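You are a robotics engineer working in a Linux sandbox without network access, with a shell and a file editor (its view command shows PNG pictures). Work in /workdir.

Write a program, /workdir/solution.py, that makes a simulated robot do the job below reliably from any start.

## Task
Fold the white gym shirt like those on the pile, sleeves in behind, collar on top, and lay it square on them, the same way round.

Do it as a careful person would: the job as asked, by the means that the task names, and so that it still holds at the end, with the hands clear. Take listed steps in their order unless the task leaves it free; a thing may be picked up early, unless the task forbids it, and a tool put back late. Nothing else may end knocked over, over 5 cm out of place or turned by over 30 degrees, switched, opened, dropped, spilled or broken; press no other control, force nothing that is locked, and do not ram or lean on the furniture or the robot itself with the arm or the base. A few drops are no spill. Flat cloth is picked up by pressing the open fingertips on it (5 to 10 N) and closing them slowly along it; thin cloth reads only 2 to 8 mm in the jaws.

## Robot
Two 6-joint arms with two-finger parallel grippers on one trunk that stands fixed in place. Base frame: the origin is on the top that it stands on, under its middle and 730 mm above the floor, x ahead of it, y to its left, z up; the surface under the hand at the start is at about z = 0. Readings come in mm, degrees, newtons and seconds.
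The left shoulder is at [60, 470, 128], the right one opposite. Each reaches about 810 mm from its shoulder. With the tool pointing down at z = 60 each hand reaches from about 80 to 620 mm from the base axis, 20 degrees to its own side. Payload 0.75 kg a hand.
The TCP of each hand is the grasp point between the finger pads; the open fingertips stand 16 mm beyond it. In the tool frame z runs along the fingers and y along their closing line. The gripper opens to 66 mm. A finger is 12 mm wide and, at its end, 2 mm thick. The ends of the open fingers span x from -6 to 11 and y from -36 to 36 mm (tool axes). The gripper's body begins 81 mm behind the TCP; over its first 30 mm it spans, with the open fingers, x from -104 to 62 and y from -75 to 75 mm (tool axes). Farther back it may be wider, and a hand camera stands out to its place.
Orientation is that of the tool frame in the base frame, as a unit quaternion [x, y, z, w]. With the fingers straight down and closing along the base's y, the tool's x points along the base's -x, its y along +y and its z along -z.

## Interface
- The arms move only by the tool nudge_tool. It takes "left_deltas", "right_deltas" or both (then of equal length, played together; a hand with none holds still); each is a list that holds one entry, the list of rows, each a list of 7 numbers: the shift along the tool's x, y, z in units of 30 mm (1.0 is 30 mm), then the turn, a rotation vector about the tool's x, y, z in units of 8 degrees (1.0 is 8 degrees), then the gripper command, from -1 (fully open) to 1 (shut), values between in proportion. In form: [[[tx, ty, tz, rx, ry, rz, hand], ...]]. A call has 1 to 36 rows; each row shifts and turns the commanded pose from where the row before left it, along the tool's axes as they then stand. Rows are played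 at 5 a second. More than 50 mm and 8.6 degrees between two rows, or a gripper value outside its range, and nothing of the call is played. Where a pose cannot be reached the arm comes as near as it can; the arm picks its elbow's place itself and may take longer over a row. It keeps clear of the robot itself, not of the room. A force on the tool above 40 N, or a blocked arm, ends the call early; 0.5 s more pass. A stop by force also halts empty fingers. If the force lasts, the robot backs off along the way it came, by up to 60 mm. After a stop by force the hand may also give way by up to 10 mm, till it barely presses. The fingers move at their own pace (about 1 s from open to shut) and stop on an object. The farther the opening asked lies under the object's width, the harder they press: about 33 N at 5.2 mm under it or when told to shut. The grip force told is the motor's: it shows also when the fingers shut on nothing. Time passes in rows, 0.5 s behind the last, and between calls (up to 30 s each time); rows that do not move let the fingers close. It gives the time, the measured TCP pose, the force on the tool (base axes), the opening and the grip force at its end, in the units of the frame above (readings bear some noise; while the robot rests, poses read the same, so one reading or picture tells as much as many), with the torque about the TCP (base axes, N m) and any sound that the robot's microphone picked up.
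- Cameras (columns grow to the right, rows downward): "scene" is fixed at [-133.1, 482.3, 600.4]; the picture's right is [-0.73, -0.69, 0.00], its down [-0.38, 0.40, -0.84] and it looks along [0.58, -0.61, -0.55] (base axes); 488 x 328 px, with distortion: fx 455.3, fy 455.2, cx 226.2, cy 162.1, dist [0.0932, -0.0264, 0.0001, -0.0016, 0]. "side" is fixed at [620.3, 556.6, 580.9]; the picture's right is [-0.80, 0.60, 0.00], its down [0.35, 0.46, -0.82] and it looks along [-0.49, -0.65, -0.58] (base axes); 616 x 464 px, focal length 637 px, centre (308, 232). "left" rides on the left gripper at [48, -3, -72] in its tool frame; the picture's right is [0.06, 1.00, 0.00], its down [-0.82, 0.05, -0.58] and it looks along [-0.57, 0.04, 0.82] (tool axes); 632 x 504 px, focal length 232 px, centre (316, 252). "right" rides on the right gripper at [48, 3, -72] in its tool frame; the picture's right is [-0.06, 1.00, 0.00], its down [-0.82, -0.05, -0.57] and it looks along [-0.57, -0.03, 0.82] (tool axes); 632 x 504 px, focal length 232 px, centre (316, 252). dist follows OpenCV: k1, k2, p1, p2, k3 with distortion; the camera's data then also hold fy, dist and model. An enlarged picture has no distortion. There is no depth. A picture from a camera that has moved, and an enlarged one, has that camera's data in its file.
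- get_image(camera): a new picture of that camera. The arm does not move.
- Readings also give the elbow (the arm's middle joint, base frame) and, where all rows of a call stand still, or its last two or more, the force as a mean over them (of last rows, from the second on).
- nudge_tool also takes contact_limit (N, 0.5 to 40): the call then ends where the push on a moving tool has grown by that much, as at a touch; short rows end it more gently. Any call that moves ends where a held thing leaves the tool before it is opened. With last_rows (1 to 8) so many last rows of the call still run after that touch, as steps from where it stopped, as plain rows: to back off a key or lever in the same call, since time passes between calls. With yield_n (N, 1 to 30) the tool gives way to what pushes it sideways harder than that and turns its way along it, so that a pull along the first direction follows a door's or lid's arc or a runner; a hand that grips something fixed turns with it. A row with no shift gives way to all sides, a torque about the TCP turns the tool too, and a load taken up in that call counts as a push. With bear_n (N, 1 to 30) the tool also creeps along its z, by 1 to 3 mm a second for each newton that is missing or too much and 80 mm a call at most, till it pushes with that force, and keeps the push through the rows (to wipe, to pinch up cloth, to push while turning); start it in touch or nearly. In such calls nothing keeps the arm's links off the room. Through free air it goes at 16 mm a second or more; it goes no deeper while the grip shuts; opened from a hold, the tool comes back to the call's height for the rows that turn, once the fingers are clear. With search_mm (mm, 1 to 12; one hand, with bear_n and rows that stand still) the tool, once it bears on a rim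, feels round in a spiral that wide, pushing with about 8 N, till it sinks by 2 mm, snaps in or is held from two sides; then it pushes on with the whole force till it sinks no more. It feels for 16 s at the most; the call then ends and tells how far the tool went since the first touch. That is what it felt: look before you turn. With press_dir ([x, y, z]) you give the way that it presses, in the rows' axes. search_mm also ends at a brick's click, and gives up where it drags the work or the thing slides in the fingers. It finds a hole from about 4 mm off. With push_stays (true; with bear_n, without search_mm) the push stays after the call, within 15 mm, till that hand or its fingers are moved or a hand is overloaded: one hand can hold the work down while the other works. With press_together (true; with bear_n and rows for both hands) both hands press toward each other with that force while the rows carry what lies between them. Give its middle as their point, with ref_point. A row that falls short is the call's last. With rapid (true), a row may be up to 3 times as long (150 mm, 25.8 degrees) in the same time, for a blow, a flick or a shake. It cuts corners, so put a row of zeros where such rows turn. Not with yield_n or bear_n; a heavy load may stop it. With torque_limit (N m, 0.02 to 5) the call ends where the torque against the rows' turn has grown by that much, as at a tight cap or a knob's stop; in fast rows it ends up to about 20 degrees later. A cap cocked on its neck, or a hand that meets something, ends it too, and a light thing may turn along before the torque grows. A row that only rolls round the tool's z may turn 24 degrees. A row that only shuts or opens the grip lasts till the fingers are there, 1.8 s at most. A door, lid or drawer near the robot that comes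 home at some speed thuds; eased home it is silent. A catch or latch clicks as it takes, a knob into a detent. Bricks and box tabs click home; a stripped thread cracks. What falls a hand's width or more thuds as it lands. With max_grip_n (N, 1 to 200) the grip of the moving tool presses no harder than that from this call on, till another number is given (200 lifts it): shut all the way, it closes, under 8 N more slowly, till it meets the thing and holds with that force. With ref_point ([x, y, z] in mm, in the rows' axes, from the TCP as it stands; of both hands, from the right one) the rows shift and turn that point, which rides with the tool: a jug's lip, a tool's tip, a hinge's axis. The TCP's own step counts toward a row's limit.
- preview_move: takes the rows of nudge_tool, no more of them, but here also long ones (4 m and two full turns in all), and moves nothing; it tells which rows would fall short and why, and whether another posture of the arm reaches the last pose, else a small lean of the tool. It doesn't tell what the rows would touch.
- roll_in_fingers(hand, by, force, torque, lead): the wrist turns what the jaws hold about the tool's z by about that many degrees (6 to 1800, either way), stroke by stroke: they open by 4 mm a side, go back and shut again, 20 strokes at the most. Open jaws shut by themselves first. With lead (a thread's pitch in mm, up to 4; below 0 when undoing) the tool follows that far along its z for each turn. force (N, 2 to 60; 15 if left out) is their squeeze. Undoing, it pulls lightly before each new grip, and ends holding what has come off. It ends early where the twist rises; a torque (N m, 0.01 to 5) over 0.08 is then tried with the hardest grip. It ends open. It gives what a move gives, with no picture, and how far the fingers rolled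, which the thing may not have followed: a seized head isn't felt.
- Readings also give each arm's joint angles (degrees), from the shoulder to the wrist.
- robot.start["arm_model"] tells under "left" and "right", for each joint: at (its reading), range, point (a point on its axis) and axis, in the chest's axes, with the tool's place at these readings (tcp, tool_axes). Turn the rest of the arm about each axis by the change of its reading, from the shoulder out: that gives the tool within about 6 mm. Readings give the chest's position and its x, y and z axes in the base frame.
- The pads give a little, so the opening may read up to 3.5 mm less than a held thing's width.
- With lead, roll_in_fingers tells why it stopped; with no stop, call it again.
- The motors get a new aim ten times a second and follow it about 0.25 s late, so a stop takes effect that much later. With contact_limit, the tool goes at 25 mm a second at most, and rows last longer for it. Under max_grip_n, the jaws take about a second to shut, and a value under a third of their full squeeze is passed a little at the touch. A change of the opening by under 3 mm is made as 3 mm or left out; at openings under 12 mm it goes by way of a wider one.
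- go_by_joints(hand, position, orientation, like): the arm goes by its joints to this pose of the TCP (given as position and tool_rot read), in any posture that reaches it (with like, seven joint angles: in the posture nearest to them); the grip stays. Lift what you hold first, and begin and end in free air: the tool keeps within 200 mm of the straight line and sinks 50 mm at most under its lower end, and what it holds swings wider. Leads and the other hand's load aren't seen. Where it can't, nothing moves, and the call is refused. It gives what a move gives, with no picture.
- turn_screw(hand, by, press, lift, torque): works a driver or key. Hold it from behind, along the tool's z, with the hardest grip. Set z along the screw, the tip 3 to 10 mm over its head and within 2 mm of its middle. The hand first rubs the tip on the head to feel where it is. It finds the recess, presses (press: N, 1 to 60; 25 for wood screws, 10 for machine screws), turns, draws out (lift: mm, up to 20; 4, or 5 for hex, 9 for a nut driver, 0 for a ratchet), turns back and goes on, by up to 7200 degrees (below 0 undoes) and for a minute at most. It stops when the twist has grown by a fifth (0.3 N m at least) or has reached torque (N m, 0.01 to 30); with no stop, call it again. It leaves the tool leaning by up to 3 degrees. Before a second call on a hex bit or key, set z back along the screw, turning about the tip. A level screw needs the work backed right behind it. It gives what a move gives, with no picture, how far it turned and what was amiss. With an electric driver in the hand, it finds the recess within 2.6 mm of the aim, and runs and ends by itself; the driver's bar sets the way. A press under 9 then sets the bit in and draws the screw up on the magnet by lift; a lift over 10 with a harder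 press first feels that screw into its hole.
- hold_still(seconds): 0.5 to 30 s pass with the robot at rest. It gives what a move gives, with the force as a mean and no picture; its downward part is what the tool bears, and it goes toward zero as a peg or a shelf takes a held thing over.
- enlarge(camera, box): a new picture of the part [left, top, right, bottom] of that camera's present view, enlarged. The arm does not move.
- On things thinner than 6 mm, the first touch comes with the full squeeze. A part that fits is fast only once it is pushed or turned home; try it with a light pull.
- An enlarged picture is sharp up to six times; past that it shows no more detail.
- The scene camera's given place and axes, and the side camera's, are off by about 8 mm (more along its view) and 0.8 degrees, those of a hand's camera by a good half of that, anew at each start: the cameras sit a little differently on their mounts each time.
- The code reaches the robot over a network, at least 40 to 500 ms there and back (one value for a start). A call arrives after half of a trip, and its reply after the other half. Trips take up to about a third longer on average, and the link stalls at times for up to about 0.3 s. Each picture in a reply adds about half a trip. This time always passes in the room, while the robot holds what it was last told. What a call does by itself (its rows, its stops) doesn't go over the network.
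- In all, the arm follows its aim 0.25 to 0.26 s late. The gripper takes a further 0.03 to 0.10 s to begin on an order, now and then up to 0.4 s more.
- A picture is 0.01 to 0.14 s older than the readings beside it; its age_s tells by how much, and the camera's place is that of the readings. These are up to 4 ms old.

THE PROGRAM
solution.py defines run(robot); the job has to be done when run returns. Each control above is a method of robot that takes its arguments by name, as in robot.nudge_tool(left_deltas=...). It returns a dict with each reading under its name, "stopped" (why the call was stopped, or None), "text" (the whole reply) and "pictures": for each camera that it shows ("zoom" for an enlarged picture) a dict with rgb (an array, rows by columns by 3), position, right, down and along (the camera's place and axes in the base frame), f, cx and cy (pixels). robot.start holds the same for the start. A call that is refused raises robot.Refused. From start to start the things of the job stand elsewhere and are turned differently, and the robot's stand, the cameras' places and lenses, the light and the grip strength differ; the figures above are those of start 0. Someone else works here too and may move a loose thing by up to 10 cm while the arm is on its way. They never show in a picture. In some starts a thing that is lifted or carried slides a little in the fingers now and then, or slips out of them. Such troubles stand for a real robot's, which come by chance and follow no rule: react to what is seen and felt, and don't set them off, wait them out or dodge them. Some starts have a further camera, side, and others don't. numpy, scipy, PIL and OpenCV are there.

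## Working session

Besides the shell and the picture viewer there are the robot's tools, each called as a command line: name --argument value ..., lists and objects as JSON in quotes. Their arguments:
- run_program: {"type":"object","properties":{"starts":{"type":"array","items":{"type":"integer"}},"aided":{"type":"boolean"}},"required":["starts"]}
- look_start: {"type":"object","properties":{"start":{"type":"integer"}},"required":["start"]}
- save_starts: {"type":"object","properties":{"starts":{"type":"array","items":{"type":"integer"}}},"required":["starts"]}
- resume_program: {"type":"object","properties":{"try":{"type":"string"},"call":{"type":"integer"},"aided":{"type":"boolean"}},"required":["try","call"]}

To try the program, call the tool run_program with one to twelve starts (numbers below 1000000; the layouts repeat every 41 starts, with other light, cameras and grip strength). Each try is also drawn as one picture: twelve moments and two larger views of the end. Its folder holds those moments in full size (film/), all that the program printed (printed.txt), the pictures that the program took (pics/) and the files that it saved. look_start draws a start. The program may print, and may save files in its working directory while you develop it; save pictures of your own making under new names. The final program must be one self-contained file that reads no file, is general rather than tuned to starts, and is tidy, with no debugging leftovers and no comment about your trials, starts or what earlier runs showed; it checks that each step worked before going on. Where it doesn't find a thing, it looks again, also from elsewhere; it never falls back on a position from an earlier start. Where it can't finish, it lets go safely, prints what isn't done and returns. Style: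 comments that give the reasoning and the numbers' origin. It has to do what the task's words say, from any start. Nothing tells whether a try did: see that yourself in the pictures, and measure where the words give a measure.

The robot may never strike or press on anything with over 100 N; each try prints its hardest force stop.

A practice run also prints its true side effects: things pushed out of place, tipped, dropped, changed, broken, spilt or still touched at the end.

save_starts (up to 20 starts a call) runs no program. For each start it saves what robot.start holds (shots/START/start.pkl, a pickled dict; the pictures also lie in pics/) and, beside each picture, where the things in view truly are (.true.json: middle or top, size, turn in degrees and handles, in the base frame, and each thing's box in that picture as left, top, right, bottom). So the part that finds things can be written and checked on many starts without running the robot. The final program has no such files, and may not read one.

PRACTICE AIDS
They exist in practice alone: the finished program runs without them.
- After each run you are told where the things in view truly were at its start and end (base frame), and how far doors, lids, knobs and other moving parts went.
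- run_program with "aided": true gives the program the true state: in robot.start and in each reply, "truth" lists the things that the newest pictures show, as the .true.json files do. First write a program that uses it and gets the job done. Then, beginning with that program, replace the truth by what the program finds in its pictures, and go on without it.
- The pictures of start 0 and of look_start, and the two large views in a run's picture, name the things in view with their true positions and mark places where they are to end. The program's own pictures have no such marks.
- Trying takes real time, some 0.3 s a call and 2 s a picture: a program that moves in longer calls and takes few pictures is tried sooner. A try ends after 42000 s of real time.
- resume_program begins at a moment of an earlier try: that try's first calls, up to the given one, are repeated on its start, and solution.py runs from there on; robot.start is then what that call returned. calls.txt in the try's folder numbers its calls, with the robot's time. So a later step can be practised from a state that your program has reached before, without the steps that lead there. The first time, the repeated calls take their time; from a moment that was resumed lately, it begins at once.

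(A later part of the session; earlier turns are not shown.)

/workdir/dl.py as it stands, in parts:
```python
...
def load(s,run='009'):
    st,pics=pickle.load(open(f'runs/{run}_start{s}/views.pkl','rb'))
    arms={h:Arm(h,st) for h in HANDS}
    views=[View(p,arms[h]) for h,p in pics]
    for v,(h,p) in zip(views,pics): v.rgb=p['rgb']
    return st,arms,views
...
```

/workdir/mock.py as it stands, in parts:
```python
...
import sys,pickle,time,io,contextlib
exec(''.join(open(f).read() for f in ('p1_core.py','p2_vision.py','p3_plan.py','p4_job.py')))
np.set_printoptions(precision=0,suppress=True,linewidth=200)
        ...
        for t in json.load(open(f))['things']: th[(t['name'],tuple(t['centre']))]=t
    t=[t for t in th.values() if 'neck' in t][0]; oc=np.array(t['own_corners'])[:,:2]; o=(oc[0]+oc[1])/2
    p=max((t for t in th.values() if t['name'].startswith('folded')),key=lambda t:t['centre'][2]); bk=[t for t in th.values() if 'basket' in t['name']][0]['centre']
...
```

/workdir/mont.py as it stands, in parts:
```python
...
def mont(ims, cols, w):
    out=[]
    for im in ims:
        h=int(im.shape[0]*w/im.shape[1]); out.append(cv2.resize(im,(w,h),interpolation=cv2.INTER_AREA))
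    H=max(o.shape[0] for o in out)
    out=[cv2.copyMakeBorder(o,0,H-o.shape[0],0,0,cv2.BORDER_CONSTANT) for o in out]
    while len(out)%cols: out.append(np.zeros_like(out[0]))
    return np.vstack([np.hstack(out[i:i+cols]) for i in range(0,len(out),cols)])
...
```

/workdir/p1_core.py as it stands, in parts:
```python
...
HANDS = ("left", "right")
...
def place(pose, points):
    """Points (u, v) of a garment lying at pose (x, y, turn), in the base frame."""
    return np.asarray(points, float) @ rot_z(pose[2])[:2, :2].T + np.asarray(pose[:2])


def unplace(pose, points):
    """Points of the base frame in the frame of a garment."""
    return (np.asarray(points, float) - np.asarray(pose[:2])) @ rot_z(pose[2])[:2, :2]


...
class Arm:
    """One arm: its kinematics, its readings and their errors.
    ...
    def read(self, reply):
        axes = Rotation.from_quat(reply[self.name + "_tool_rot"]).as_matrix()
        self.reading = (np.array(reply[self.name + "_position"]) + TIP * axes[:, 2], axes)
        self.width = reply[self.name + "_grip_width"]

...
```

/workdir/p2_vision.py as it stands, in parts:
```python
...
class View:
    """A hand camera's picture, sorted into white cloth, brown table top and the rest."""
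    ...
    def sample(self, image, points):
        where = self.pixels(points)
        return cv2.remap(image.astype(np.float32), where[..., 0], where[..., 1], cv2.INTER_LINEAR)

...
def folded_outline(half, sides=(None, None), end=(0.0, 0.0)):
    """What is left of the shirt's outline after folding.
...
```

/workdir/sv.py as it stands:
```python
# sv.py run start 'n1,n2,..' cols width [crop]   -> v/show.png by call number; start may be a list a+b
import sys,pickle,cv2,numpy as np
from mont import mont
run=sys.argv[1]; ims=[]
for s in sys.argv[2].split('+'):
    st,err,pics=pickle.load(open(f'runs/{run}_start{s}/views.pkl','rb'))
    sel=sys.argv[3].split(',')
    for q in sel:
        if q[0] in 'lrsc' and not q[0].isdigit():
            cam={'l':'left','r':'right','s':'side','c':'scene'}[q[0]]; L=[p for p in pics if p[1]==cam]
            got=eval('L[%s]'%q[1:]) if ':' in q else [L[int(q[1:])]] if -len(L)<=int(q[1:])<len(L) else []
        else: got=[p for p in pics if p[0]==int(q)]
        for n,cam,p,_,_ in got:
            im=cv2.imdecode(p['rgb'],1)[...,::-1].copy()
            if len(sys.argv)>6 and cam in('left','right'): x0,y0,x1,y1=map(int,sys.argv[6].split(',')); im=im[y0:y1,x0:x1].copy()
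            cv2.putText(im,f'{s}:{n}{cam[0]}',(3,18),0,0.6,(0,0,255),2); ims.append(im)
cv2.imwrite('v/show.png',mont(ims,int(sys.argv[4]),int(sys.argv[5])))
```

View /workdir/v/show.png

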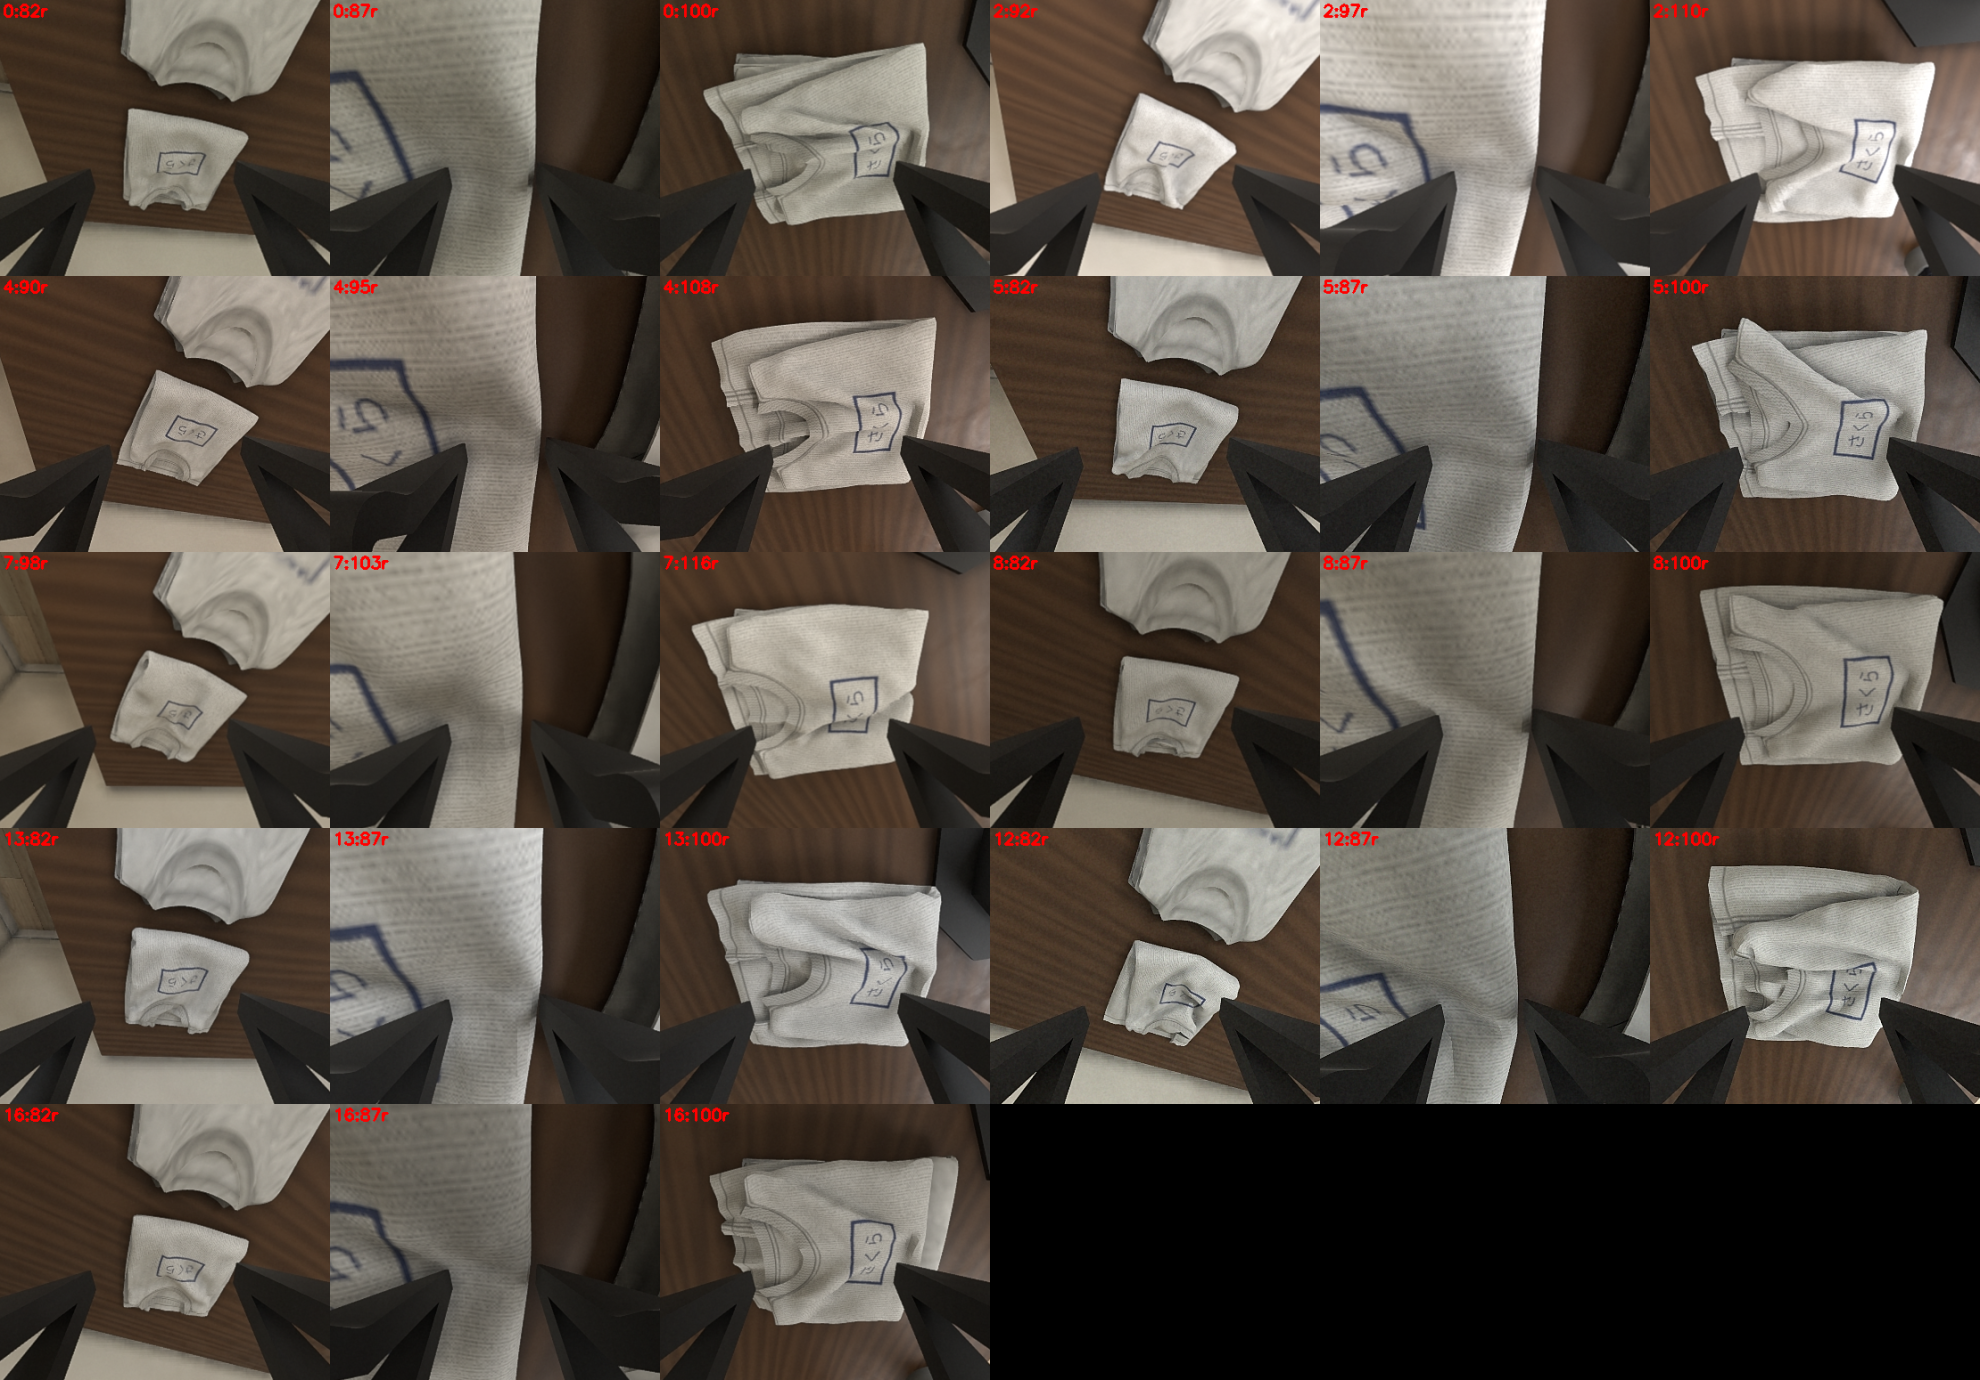

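```bash
cd /workdir; cat mont.py; cat > rv.py <<'E'
# rv.py run starts 'sel' cols [z]  -> rectified top views (shirt/pile frame), v/show.png ; sel as in sv.py, suffix @z, p = pile frame
import sys,pickle
exec(''.join(open(f).read() for f in ('p1_core.py','p2_vision.py')))
from mont import mont
run=sys.argv[1]; ims=[]
for s in sys.argv[2].split('+'):
    st,err,pics=pickle.load(open(f'runs/{run}_start{s}/views.pkl','rb'))
    arms={h:Arm(h,st) for h in HANDS}
    for h in HANDS: arms[h].errors=err[h]
    for q in sys.argv[3].split(','):
        q,z=q.split('@') if '@' in q else (q,'20'); onpile=z.endswith('p'); big=z.endswith('b'); z=float(z.rstrip('pb'))
        if q[0] in 'lr':
            L=[p for p in pics if p[1]=={'l':'left','r':'right'}[q[0]]]; got=[L[int(q[1:])]] if -len(L)<=int(q[1:])<len(L) else []
        else: got=[p for p in pics if p[0]==int(q)]
        if not got: ims.append(np.zeros((340,340,3),np.uint8))
        for n,cam,p,J,T in got:
            rgb=cv2.imdecode(p['rgb'],1); v=View(dict(p,rgb=rgb),arms[cam]); half=J['half']
            if onpile: fr=J['pile']
            else:
                o=folded_outline(half,J['sides'],J['end']); fr=np.r_[place(J['pose'],(o.min(0)+o.max(0))/2),J['pose'][2]]
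            k=1.8 if big else 1.0
            g=np.stack(np.meshgrid(np.arange(170,-170,-1.)*k,np.arange(170,-170,-1.)*k,indexing='ij'),-1)
            im=v.sample(rgb,np.dstack([place(fr,g),np.full(g.shape[:2],z)]))
            im=np.clip(im*235/np.percentile(im,97),0,255).astype(np.uint8)[...,::-1].copy()
            a,b=int(114.5/k),int(94.5/k)
            if not big: cv2.rectangle(im,(170-b,170-a),(170+b,170+a),(0,200,0),1)
            for t in T:
                for c in t['own_corners']+[t['neck']]:
                    u=unplace(fr,c[:2])/k; cv2.circle(im,(int(170-u[1]),int(170-u[0])),2,(0,0,255),-1)
            cv2.putText(im,f'{s}:{n}{cam[0]}',(3,14),0,0.5,(0,255,255),1); ims.append(im)
cv2.imwrite('v/show.png',mont(ims,int(sys.argv[4]),int(sys.argv[5]) if len(sys.argv)>5 else 340))
E
python3 rv.py 013 0+2+4+5+7+8+13+12+16 'l-4@22,r-6@22,r-1@62p' 6 330
```

```text
import sys, pickle, numpy as np, cv2
def mont(ims, cols, w):
    out=[]
    for im in ims:
        h=int(im.shape[0]*w/im.shape[1]); out.append(cv2.resize(im,(w,h),interpolation=cv2.INTER_AREA))
    H=max(o.shape[0] for o in out)
    out=[cv2.copyMakeBorder(o,0,H-o.shape[0],0,0,cv2.BORDER_CONSTANT) for o in out]
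    while len(out)%cols: out.append(np.zeros_like(out[0]))
    return np.vstack([np.hstack(out[i:i+cols]) for i in range(0,len(out),cols)])
if __name__=='__main__':
    for cam in ['scene','side','right','left']:
        for b in range(2):
            ims=[]
            for s in range(20*b,20*b+20):
                d=pickle.load(open(f'shots/{s}/start.pkl','rb'))
                im=d['pictures'][cam]['rgb'][:,:,::-1].copy()
                cv2.putText(im,str(s),(5,30),0,1,(0,0,255),2)
                ims.append(im)
            cv2.imwrite(f'v/m_{cam}{b}.png',mont(ims,5,380))
```

View /workdir/v/show.png

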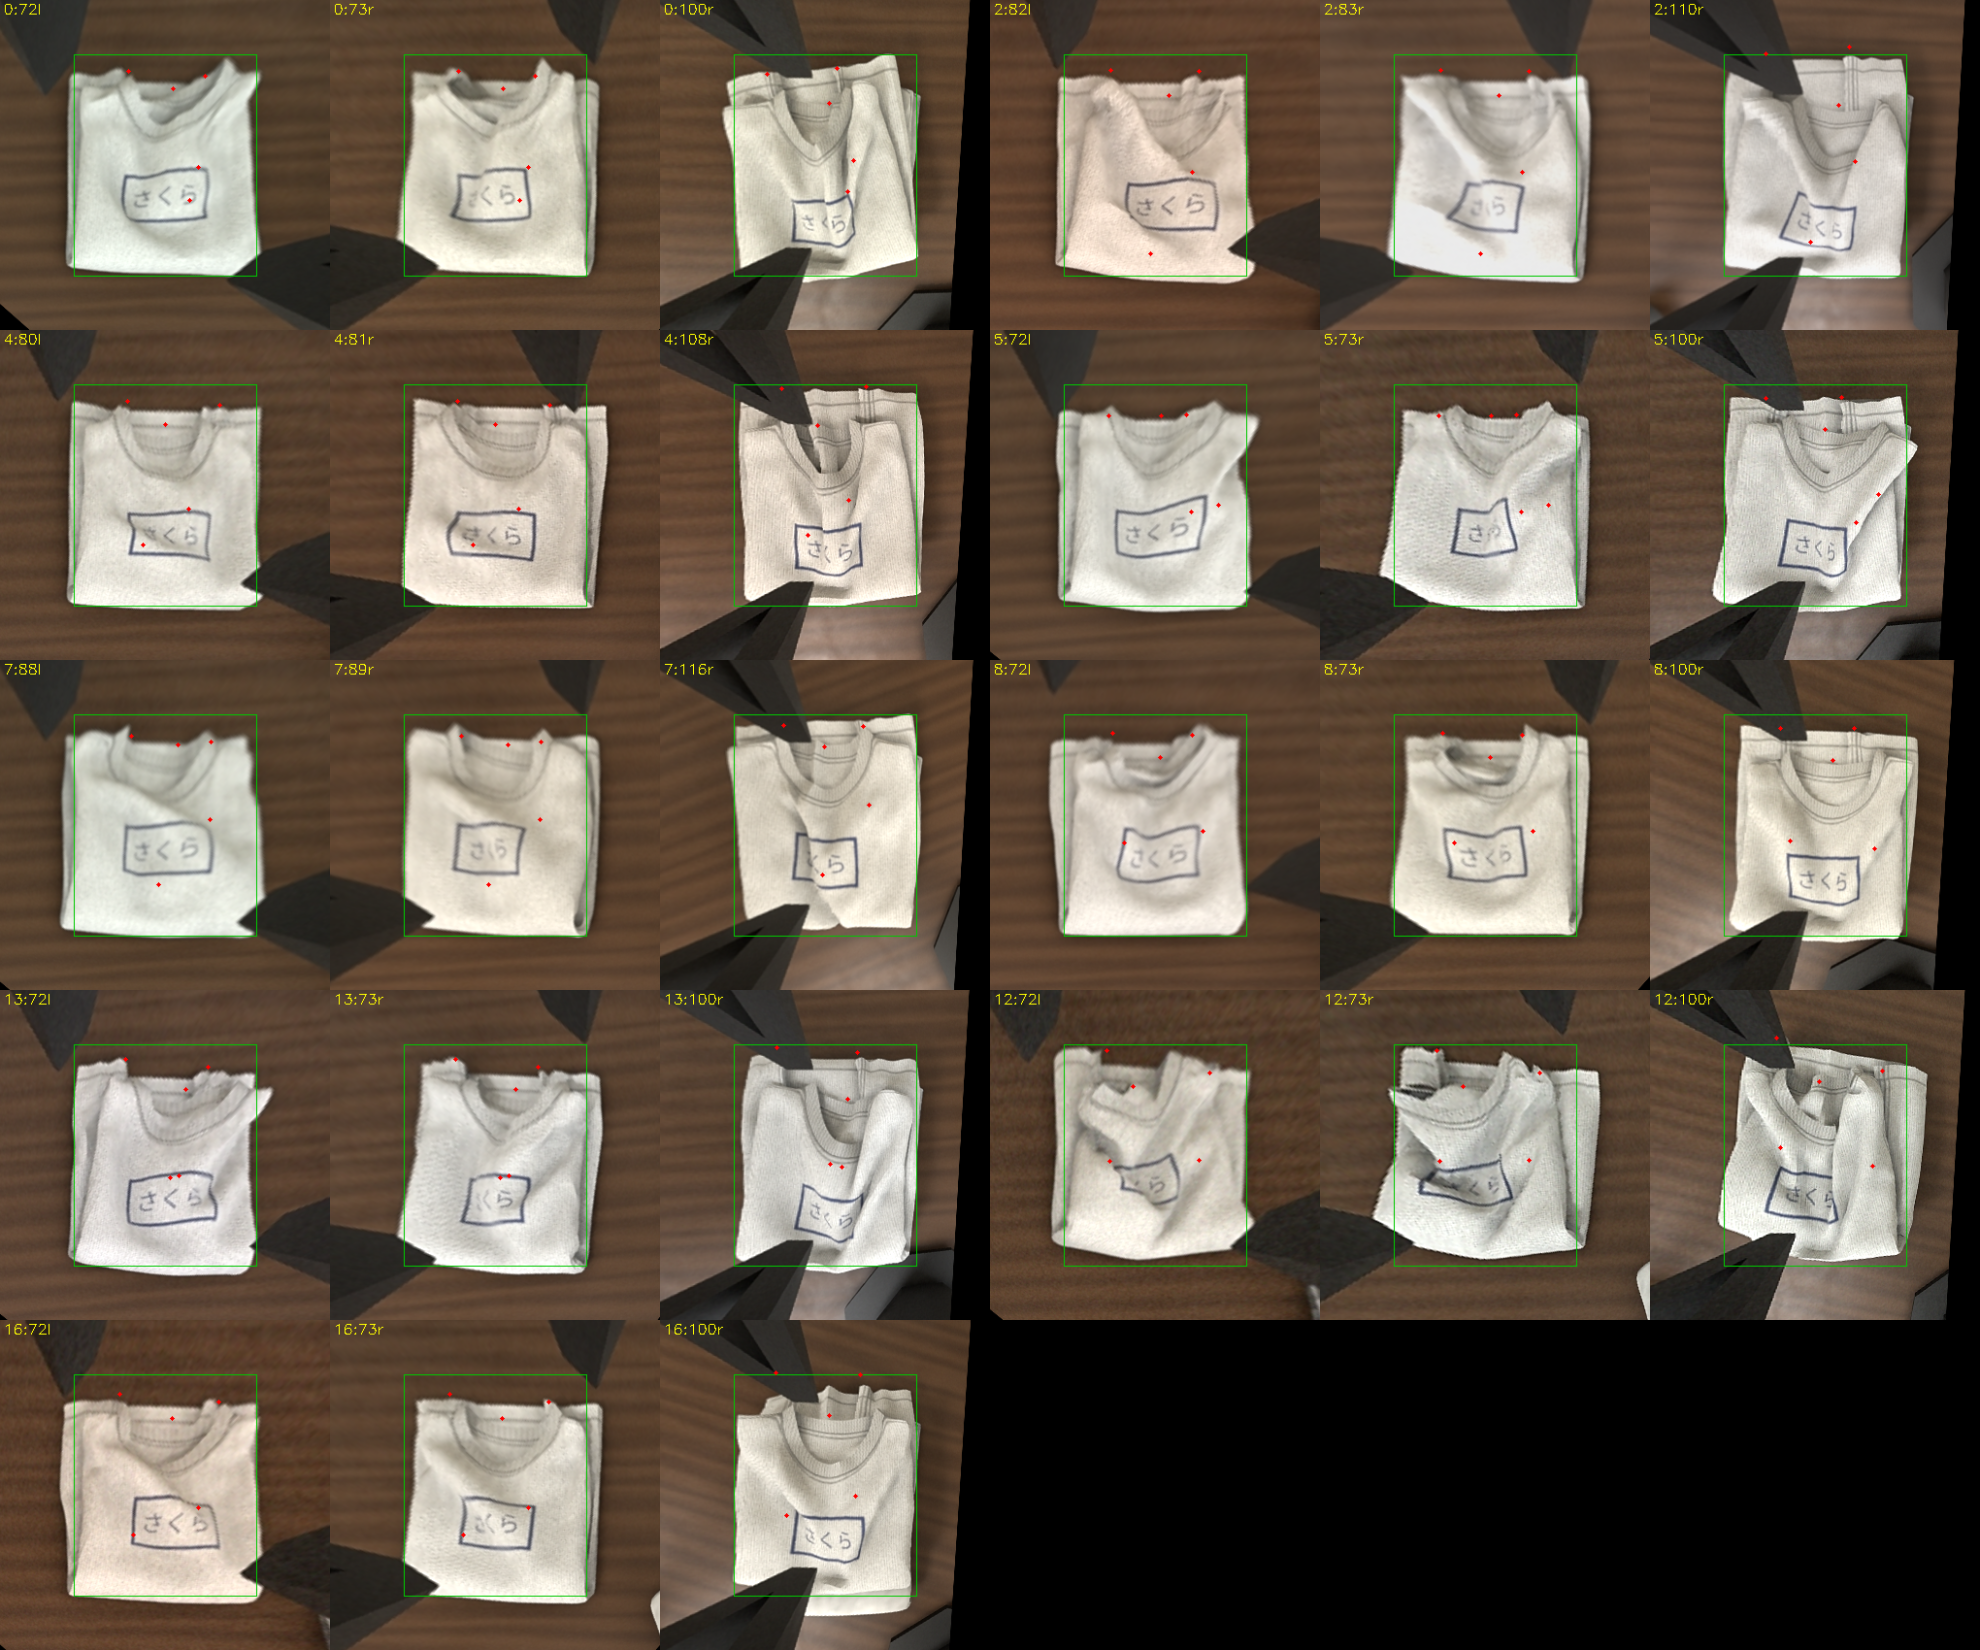

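```bash
cd /workdir; cat > hz.py <<'E'
import sys,pickle,numpy as np
for s in sys.argv[2].split('+'):
    st,err,pics=pickle.load(open(f'runs/{sys.argv[1]}_start{s}/views.pkl','rb'))
    print(s,' '.join('%d:%d'%(p[0],p[4][0]['top_z']) for p in pics if p[4] and p[1]=='right' and p[0]>20))
E
python3 hz.py 013 0+2+4+5+7+8+13+12+16; grep -h "^fold" runs/013_start{0,2,4,5,7,8,13,12,16}/log.txt | awk 'NR%6==5||NR%6==0'; python3 sv.py 013 0+2+4+5+7+8+13+12+16 's0,s1,c0' 6 330
```

```text
0 25:20 28:20 32:19 38:20 41:20 45:20 51:22 58:22 60:22 64:22 73:38 82:37 84:37 87:37 89:38 100:88
2 25:23 28:23 32:22 38:20 41:20 45:20 51:21 58:21 60:21 64:21 69:21 74:21 83:44 92:45 94:45 97:46 99:46 110:82
4 25:7 28:7 32:7 38:35 41:35 45:35 51:26 58:26 60:26 64:26 69:26 73:26 81:35 90:34 92:34 95:37 97:37 108:81
5 25:7 28:7 32:7 38:24 41:24 45:24 51:24 58:25 60:25 64:25 73:44 82:41 84:41 87:41 89:44 100:85
7 25:8 28:8 32:8 38:20 41:20 45:20 51:22 58:21 60:21 64:21 89:44 98:44 100:44 103:47 105:44 116:76
8 25:14 28:14 32:14 38:22 41:22 45:22 51:25 58:24 60:24 64:24 73:35 82:34 84:34 87:34 89:42 100:83
13 25:11 28:11 32:11 38:34 41:34 45:34 51:33 58:31 60:31 64:31 73:43 82:36 84:36 87:37 89:41 100:92
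12 25:22 28:22 32:22 38:23 41:23 45:23 51:23 58:28 60:28 64:29 73:54 82:55 84:55 87:55 89:55 100:92
16 25:11 28:11 32:11 38:24 41:24 45:24 51:26 58:25 60:25 64:25 73:40 82:36 84:36 87:37 89:41 100:77
fold left [185.2  85.3   2. ] [536.8  56.7  26. ] yaw 105 lean 20 roll 0 slack 11 head 72 gap 13
fold right [170.5 -56.5   2. ] [528.3 -85.7  26. ] yaw -120 lean 28 roll 25 slack 8 head 59 gap 13
fold left [177.7  80.4   2. ] [541.5  54.1  26. ] yaw 105 lean 20 roll 0 slack 7 head 72 gap 10
fold right [165.6 -57.8   2. ] [533.7 -84.4  26. ] yaw -120 lean 28 roll 25 slack 5 head 25 gap 10
fold left [183.2  86.8   2. ] [532.4  54.9  26. ] yaw 90 lean 28 roll 0 slack 9 head 59 gap 17
fold right [168.5 -47.7   2. ] [522.5 -80.   26. ] yaw -105 lean 20 roll 12 slack 10 head 72 gap 17
fold left [187.3  89.6   2. ] [539.1  46.2  26. ] yaw 90 lean 35 roll 0 slack 8 head 46 gap 49
fold right [170.3 -52.4   2. ] [521.2 -95.7  26. ] yaw -90 lean 20 roll 12 slack 10 head 72 gap 49
fold left [188.9  78.9   2. ] [545.2  43.7  26. ] yaw 90 lean 35 roll 0 slack 7 head 46 gap 44
fold right [177.1 -40.3   2. ] [533.4 -75.5  26. ] yaw -90 lean 28 roll 12 slack 6 head 59 gap 44
fold left [191.8  79.5   2. ] [546.2  52.4  26. ] yaw 90 lean 28 roll 0 slack 3 head 59 gap 24
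fold right [179.8 -55.7   2. ] [537.5 -83.1  26. ] yaw -90 lean 20 roll 0 slack 14 head 72 gap 24
fold left [196.1  87.1   2. ] [531.8  40.7  26. ] yaw 90 lean 35 roll 0 slack 8 head 46 gap 40
fold right [176.3 -46.3   2. ] [514.7 -93.1  26. ] yaw -90 lean 20 roll 12 slack 14 head 72 gap 40
fold left [187.7 106.6   2. ] [542.1  73.   26. ] yaw 90 lean 28 roll 0 slack 10 head 59 gap 27
fold right [175.6 -20.2   2. ] [530.1 -53.7  26. ] yaw -105 lean 28 roll 12 slack 7 head 51 gap 27
fold left [190.2  92.4   2. ] [533.4  72.6  26. ] yaw 90 lean 20 roll 0 slack 10 head 72 gap 33
fold right [177.1 -62.8   2. ] [528.5 -83.   26. ] yaw -120 lean 28 roll 25 slack 6 head 45 gap 33
```

View /workdir/v/show.png

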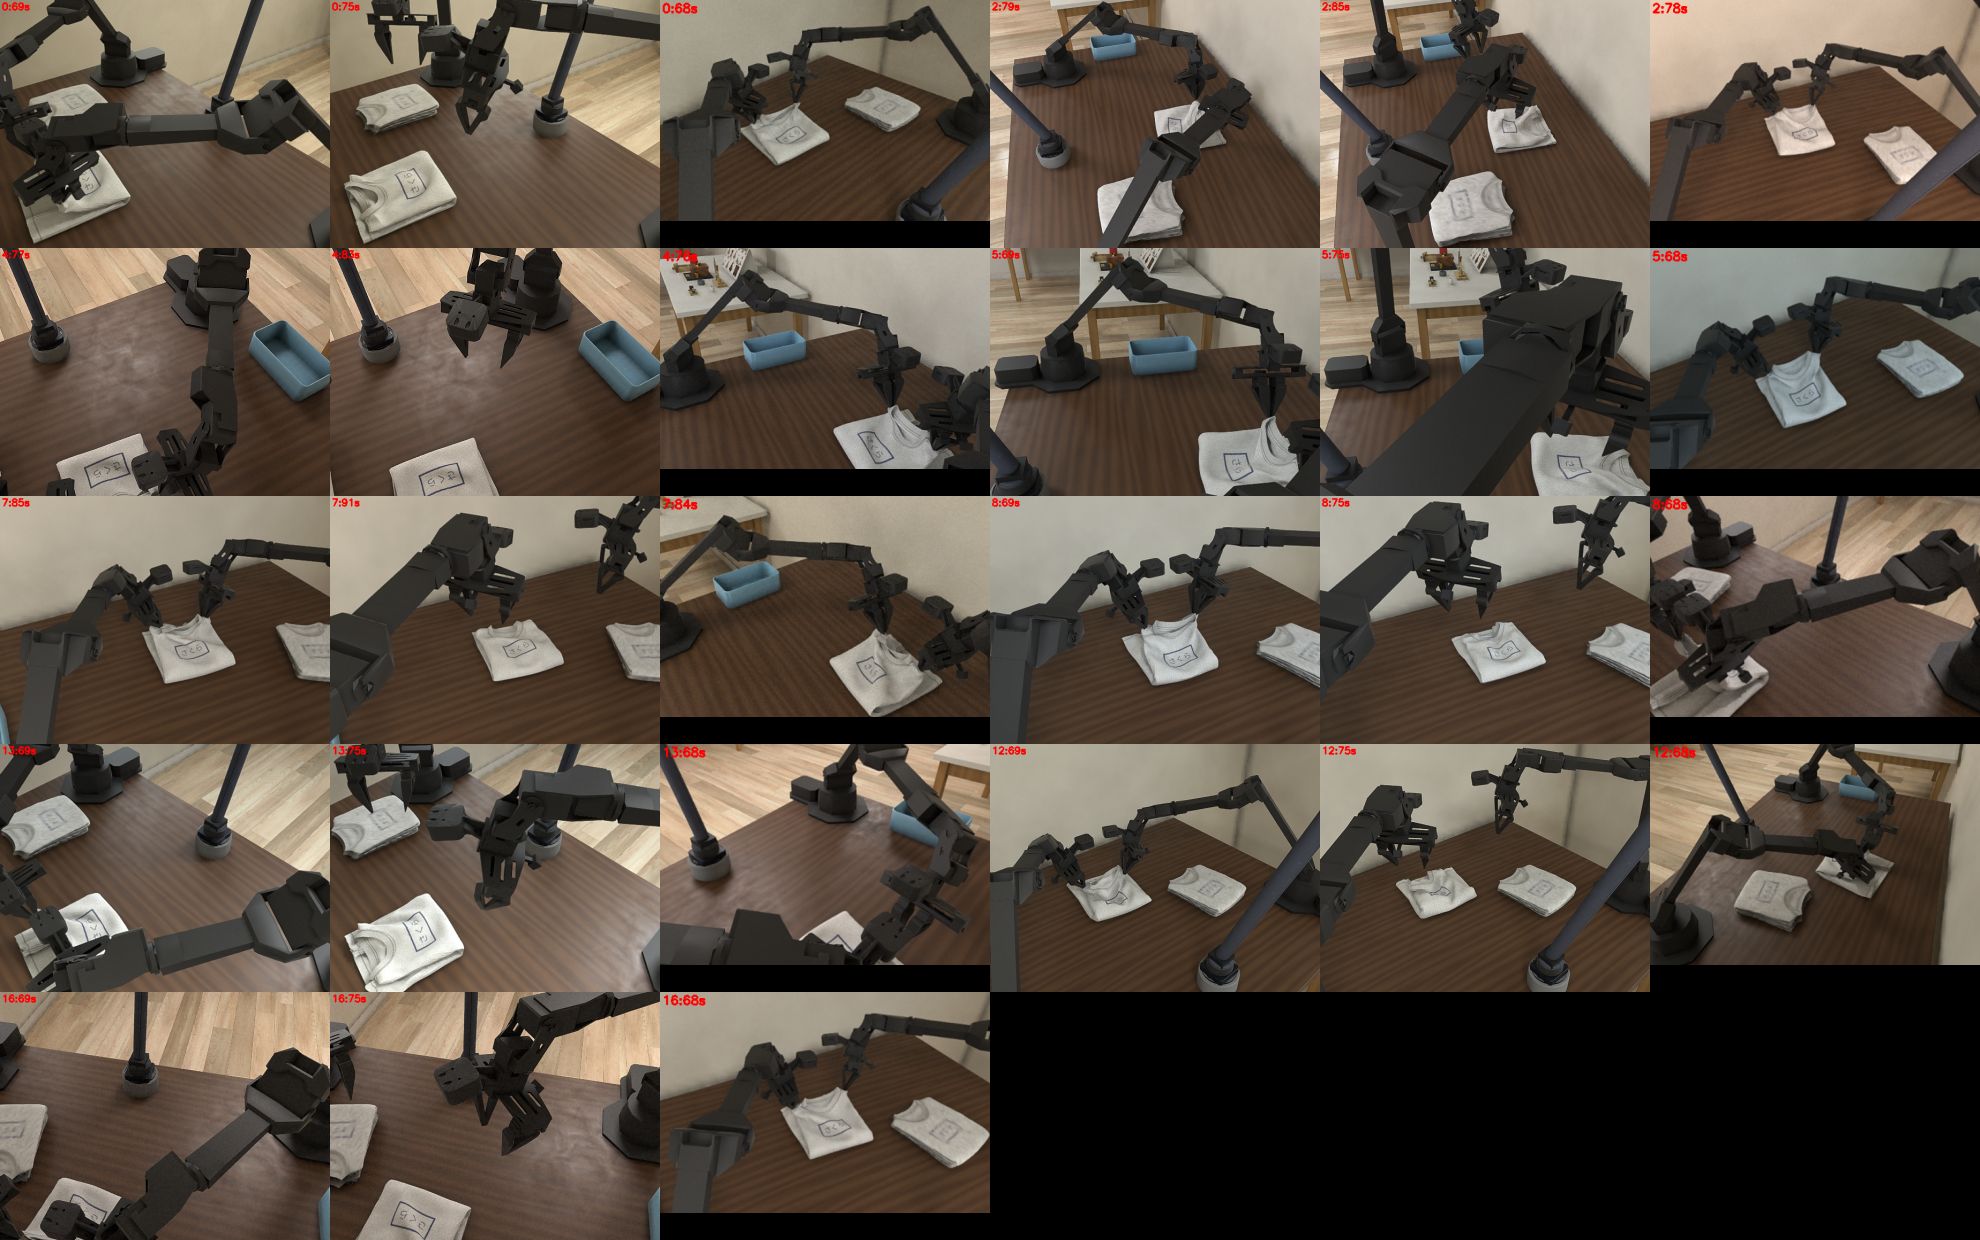

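```bash
cd /workdir; python3 sv.py 013 0+2+4+5+7+8+13+16 'l-3,l-2,l-1' 6 330 190,30,450,230; cp v/show.png v/a.png; python3 sv.py 013 0+2+8+16+7+4 'c-3,c-2,c-1' 3 600; sed -n '/#70 /,$p' runs/013_start0/log.txt | cut -c1-200 | head -90
```

```text
  #70 nudge_tool rows=3 {} t=96.9 (+1.4) wall=2087
      l tip [536.7  58.1  27.3] err [-0.   1.5  1.3] rot [0.6 0.3 0.4] F [-8.6  5.3  0.1] w 3.8
      r tip [529.1 -85.8  26. ] err [ 0.8 -0.2 -0. ] rot [-0.2  0.1 -0.1] F [-11.6  -6.3   0.6] w 2.6
  #71 nudge_tool rows=12 {} t=100.2 (+3.3) wall=2205
      l tip [354.8 132.2 237.5] err [  5.7  -0.5 -12.5] rot [ 0.2  0.3 -0.3] F [ 2.9 -3.9  2.6] w 65.8
      r tip [ 349.2 -152.7  238.2] err [  3.6   0.3 -11.7] rot [-0.7  0.9  0.1] F [4.6 5.4 3.4] w 66.1
  #72 pic left
  #73 pic right [[572, 18, 17], [560, -60, 17], [434, -34, 7], [467, -46, 19]] [550.0, -27.0, 11.0] 38.0
measure [132.9  13.   -4.7 227.7 227.7  98.7  96.4  97.2  86.2] -> [124.6   5.   -3.7 245.9 233.6 118.  100.   82.3  95.2] borne 0.96
  #74 pic scene
  #75 pic side
slide [124.6   5.   -3.7] -> [ 235.7 -343.8   -2. ] 23
  #76 nudge_tool rows=6 {} t=102.5 (+2.3) wall=2217
      l tip [328.5 250.9 225.4] err [-1.4  0.9  5.3] rot [-0.4  0.1  0.2] F [ 3.5 -1.6  2.3] w 65.8
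  #77 nudge_tool rows=8 {} t=104.7 (+2.2) wall=2224
      r tip [458.  -17.7  79.6] err [ 1.   1.6 23.7] rot [ 1.2 -1.1 -0.2] F [0.8 2.1 2.8] w 60.0
  #78 nudge_tool rows=3 {} t=105.8 (+1.1) wall=2244
      r tip [461.7 -13.2  16.6] err [-3.8 -0.2 -5.9] rot [-0.3  0.1  0. ] F [-5.3 -6.9  0.8] w 60.0
  #79 nudge_tool rows=5 {'bear_n': 3.0} t=107.4 (+1.6) wall=2349
      r tip [465.8  -8.8   8.7] err [ 4.1  4.5 -8. ] rot [ 0.3 -0.3  0.2] F [-6.4 -7.8  4.2] w 60.0
  #80 nudge_tool rows=22 {'bear_n': 3.0} t=112.4 (+5.0) wall=2697
      r tip [ 582.8 -338.6    5.7] err [ 3.4 11.  -3. ] rot [ 0.9 -0.2  0.5] F [9.  5.2 9.9] w 59.7
  #81 nudge_tool rows=10 {} t=115.0 (+2.6) wall=2739
      r tip [ 396.6 -394.1  244.6] err [ 2.3 -1.7 -5.3] rot [-0.7  1.7 -0.7] F [3.9 1.2 2.9] w 66.1
  #82 pic right [[688, -303, 17], [681, -381, 17], [552, -366, 6], [588, -371, 10]] [670.0, -349.0, 10.0] 37.0
measure [ 235.7 -343.8   -2.   245.9  233.6  118.   100.    82.3   95.2] -> [ 239.3 -341.6   -0.9  246.   237.8  118.6   97.1   82.    95.6] borne 0.84
  #83 nudge_tool rows=12 {} t=118.1 (+3.1) wall=2747
      r tip [ 487.  -340.8   85.5] err [-4.3 -5.   7.5] rot [-0.1 -0.9 -0.5] F [-6.1 -1.9  0.2] w 40.0
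  #84 pic right [[688, -303, 17], [681, -381, 17], [552, -366, 6], [588, -371, 10]] [670.0, -349.0, 10.0] 37.0
   hover right [-1.5  2.2] 0.78
  #85 nudge_tool rows=3 {} t=119.4 (+1.3) wall=2751
      r tip [ 496.7 -332.    28.9] err [6.9 1.7 5.9] rot [ 0.2 -0.7  0.4] F [1.4 0.1 2.3] w 40.0
  #86 nudge_tool rows=5 {'bear_n': 7.0} t=121.0 (+1.6) wall=2781
      r tip [ 496.9 -331.4   12.8] err [  0.3   0.6 -16.1] rot [-0.   0.   0.2] F [0.5 0.7 3.1] w 40.0
  #87 pic right [[688, -303, 17], [681, -381, 17], [552, -366, 5], [588, -371, 10]] [670.0, -349.0, 9.0] 37.0
  #88 nudge_tool rows=6 {'bear_n': 7.0} t=122.8 (+1.8) wall=2857
      r tip [ 514.4 -330.1    4.5] err [-2.5  1.7 -8.3] rot [0.1 0.1 0. ] F [-7.7 -2.4  9.8] w 3.8
PINCH 0 40 {'right': 3.8}
  #89 pic right [[689, -303, 17], [681, -382, 16], [556, -366, 7], [590, -371, 10]] [670.0, -349.0, 10.0] 38.0
  #90 nudge_tool rows=11 {} t=125.7 (+2.9) wall=2982
      r tip [ 394.1 -343.1   82.9] err [  1.6  -0.  -17.1] rot [-0.7  1.6 -0.1] F [6.7 1.8 0. ] w 3.8
      l tip [381.8  23.5 154. ] err [-4.6  4.3  4.1] rot [ 0.4 -0.4  0.1] F [-3.4  4.3  0. ] w 65.8
  #91 pic scene
  #92 pic left
  #93 nudge_tool rows=12 {} t=128.8 (+3.1) wall=3096
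      r tip [ 248.  -339.2   66. ] err [ 3.8 -1.3  3. ] rot [ 0.1 -0.7  0.2] F [4.8 2.9 0.5] w 3.8
  #94 nudge_tool rows=3 {} t=130.0 (+1.2) wall=3141
      r tip [ 222.3 -336.6   63.1] err [-1.3  0.5  1.1] rot [ 0.  -0.7  0.2] F [ 4.4  3.1 -0.6] w 3.8
  #95 pic scene
  #96 pic left
  #97 nudge_tool rows=9 {} t=133.0 (+3.0) wall=3192
      r tip [ 320.9 -383.   202.8] err [-4.3 -2.3  2.8] rot [ 0.2  0.  -0.1] F [-3.5 -0.6 -3.6] w 65.8
  #98 pic scene
  #99 pic left
  #100 pic right [[422, -285, 57], [426, -357, 56], [298, -363, 46], [330, -370, 55]] [390.0, -347.0, 47.0] 88.0
END t=133 wall=3196
```

View /workdir/v/a.png

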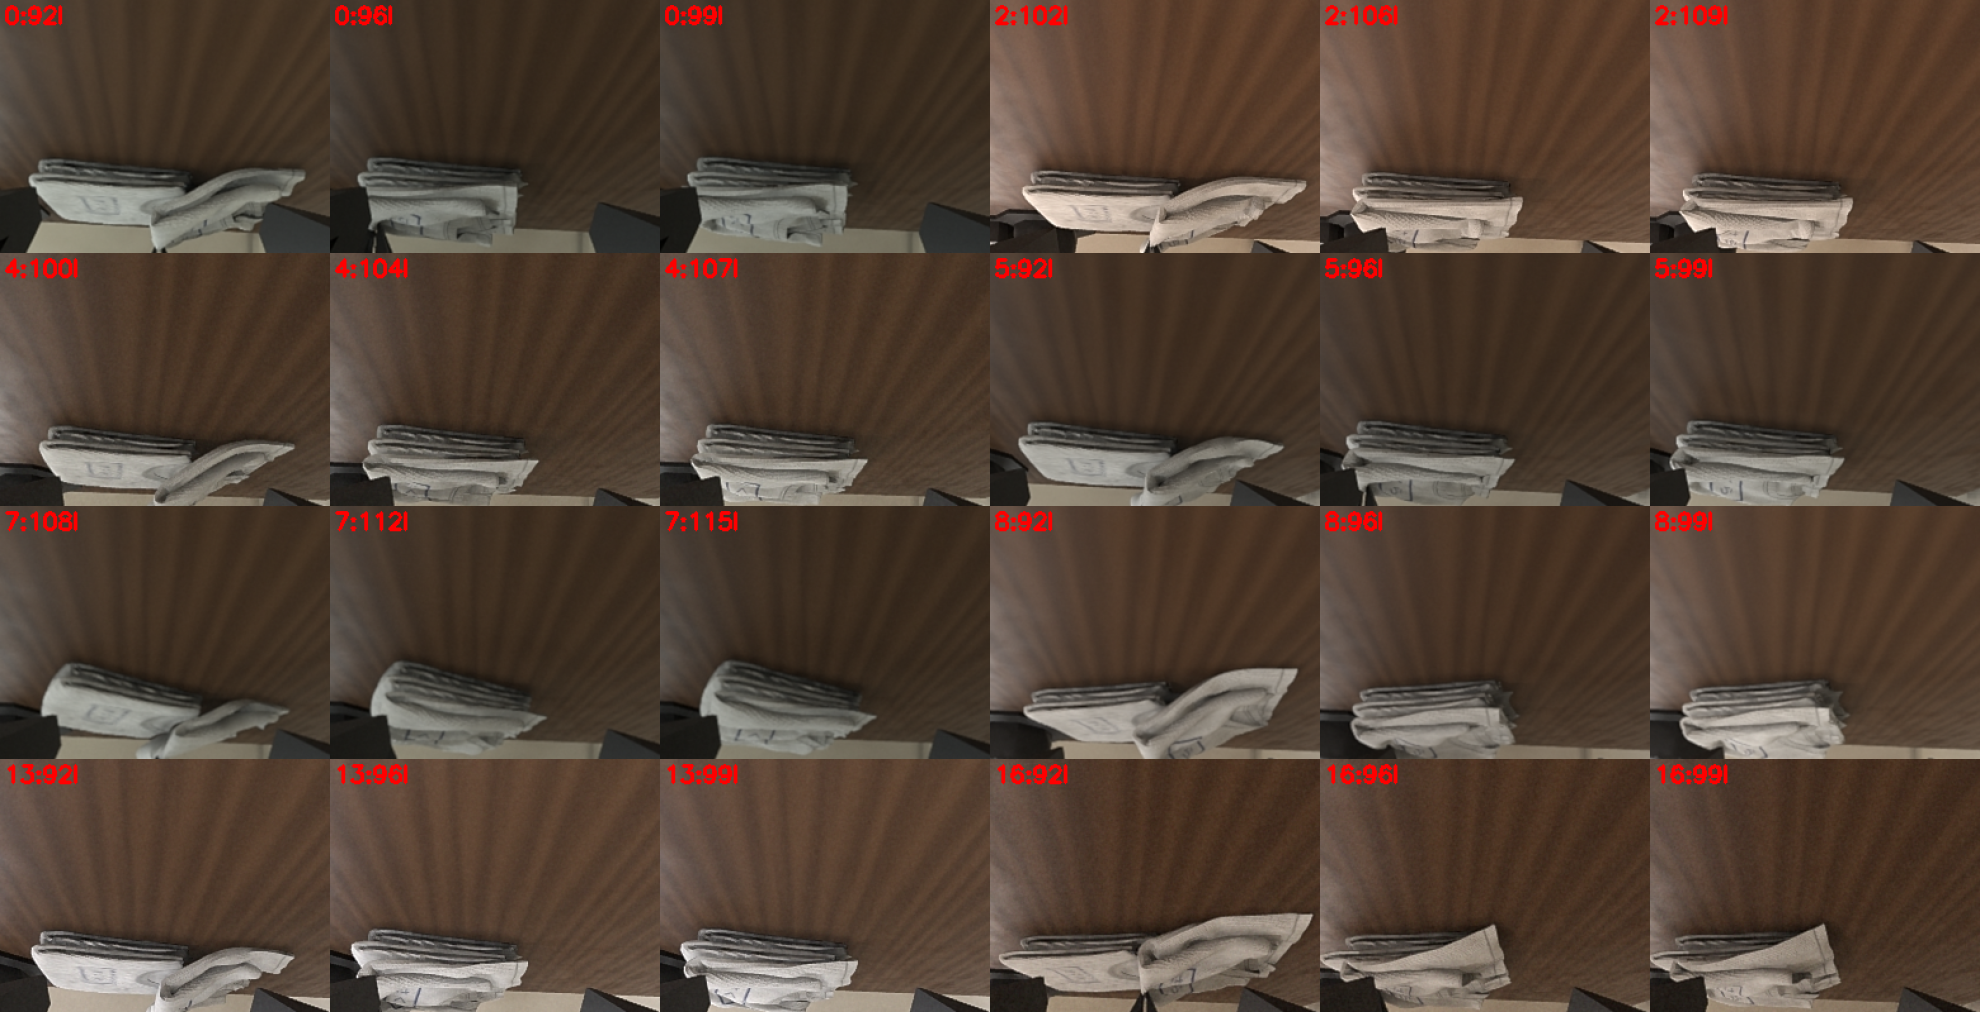

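```bash
cd /workdir; python3 - <<'E'
import pickle
st,err,pics=pickle.load(open('runs/013_start8/views.pkl','rb'))
print(pics[-1][4]); print([t for t in st['truth']])
E
ls runs/013_start8/pics | tail; for s in 14 15 33 0 12 2; do grep -E "^slide" runs/013_start$s/log.txt | head -1; done; python3 rv.py 013 14+15+33+0+12+2+4+16 'l6@2b,r6@2b' 4 480
```

```text
[{'name': 'white gym shirt', 'centre': [259.0, -331.0, 54.0], 'corners': [[355.0, -203.0, 46.0], [151.0, -270.0, 50.0], [191.0, -433.0, 48.0], [401.0, -389.0, 40.0]], 'top_z': 83.0, 'own_corners': [[362.0, -255.0, 52.0], [384.0, -328.0, 54.0], [254.0, -299.0, 46.0], [272.0, -384.0, 58.0]], 'lies_open': 0.28, 'neck': [346.0, -316.0, 47.0]}]
[{'name': 'white gym shirt', 'centre': [376.0, 100.0, 2.0], 'corners': [[453.0, 366.0, 3.0], [123.0, 231.0, 2.0], [171.0, -99.0, 2.0], [527.0, -133.0, 3.0]], 'top_z': 8.0, 'own_corners': [[171.0, -99.0, 2.0], [123.0, 231.0, 2.0], [453.0, 366.0, 3.0], [527.0, -133.0, 3.0]], 'lies_open': 1.0, 'neck': [577.0, 130.0, 2.0]}, {'name': 'folded gym shirt', 'centre': [275.0, -315.0, 31.0], 'size': [189.0, 229.0, 21.0], 'yaw': -73.0, 'tilt': 0, 'foot_top_z': [21.0, 42.0]}, {'name': 'folded gym shirt', 'centre': [288.0, -315.0, 10.0], 'size': [189.0, 229.0, 21.0], 'yaw': -76.0, 'tilt': 0, 'foot_top_z': [-2.0, 22.0]}, {'name': 'peg basket', 'centre': [362.0, 520.0, 35.0], 'size': [110.0, 200.0, 70.0], 'yaw': -90.0, 'tilt': 0, 'foot_top_z': [0.0, 70.0]}]
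113_scene.json
113_scene.png
114_left.json
114_left.png
116_scene.json
116_scene.png
117_left.json
117_left.png
118_right.json
118_right.png
slide [116.9 132.6  -7.9] -> [ 340. -104.   90.] {'left': array([213.3, 132.3]), 'right': array([  64.7, -132.3])} 25
slide [ 90.7 173.1  -6.5] -> [ 340. -112.   90.] {'left': array([391.6, 105.5]), 'right': array([ 153.9, -131.9])} 25
slide [109.9 165.7 -16.4] -> [ 340. -112.   90.] {'left': array([360.7, 158.2]), 'right': array([ 153.5, -105.5])} 27
slide [135.3 118.8   1. ] -> [ 340. -112.   90.] {'left': array([392.4, 105.7]), 'right': array([ 35. , -52.8])} 23
slide [155.5  89.3  20.7] -> [ 340. -104.   90.] {'left': array([242.1, 131.7]), 'right': array([ 35. , -52.7])} 18
slide [142.4 110.4   2.2] -> [ 340. -112.   90.] {'left': array([391.1, 105.7]), 'right': array([ 35. , -52.9])} 22
```

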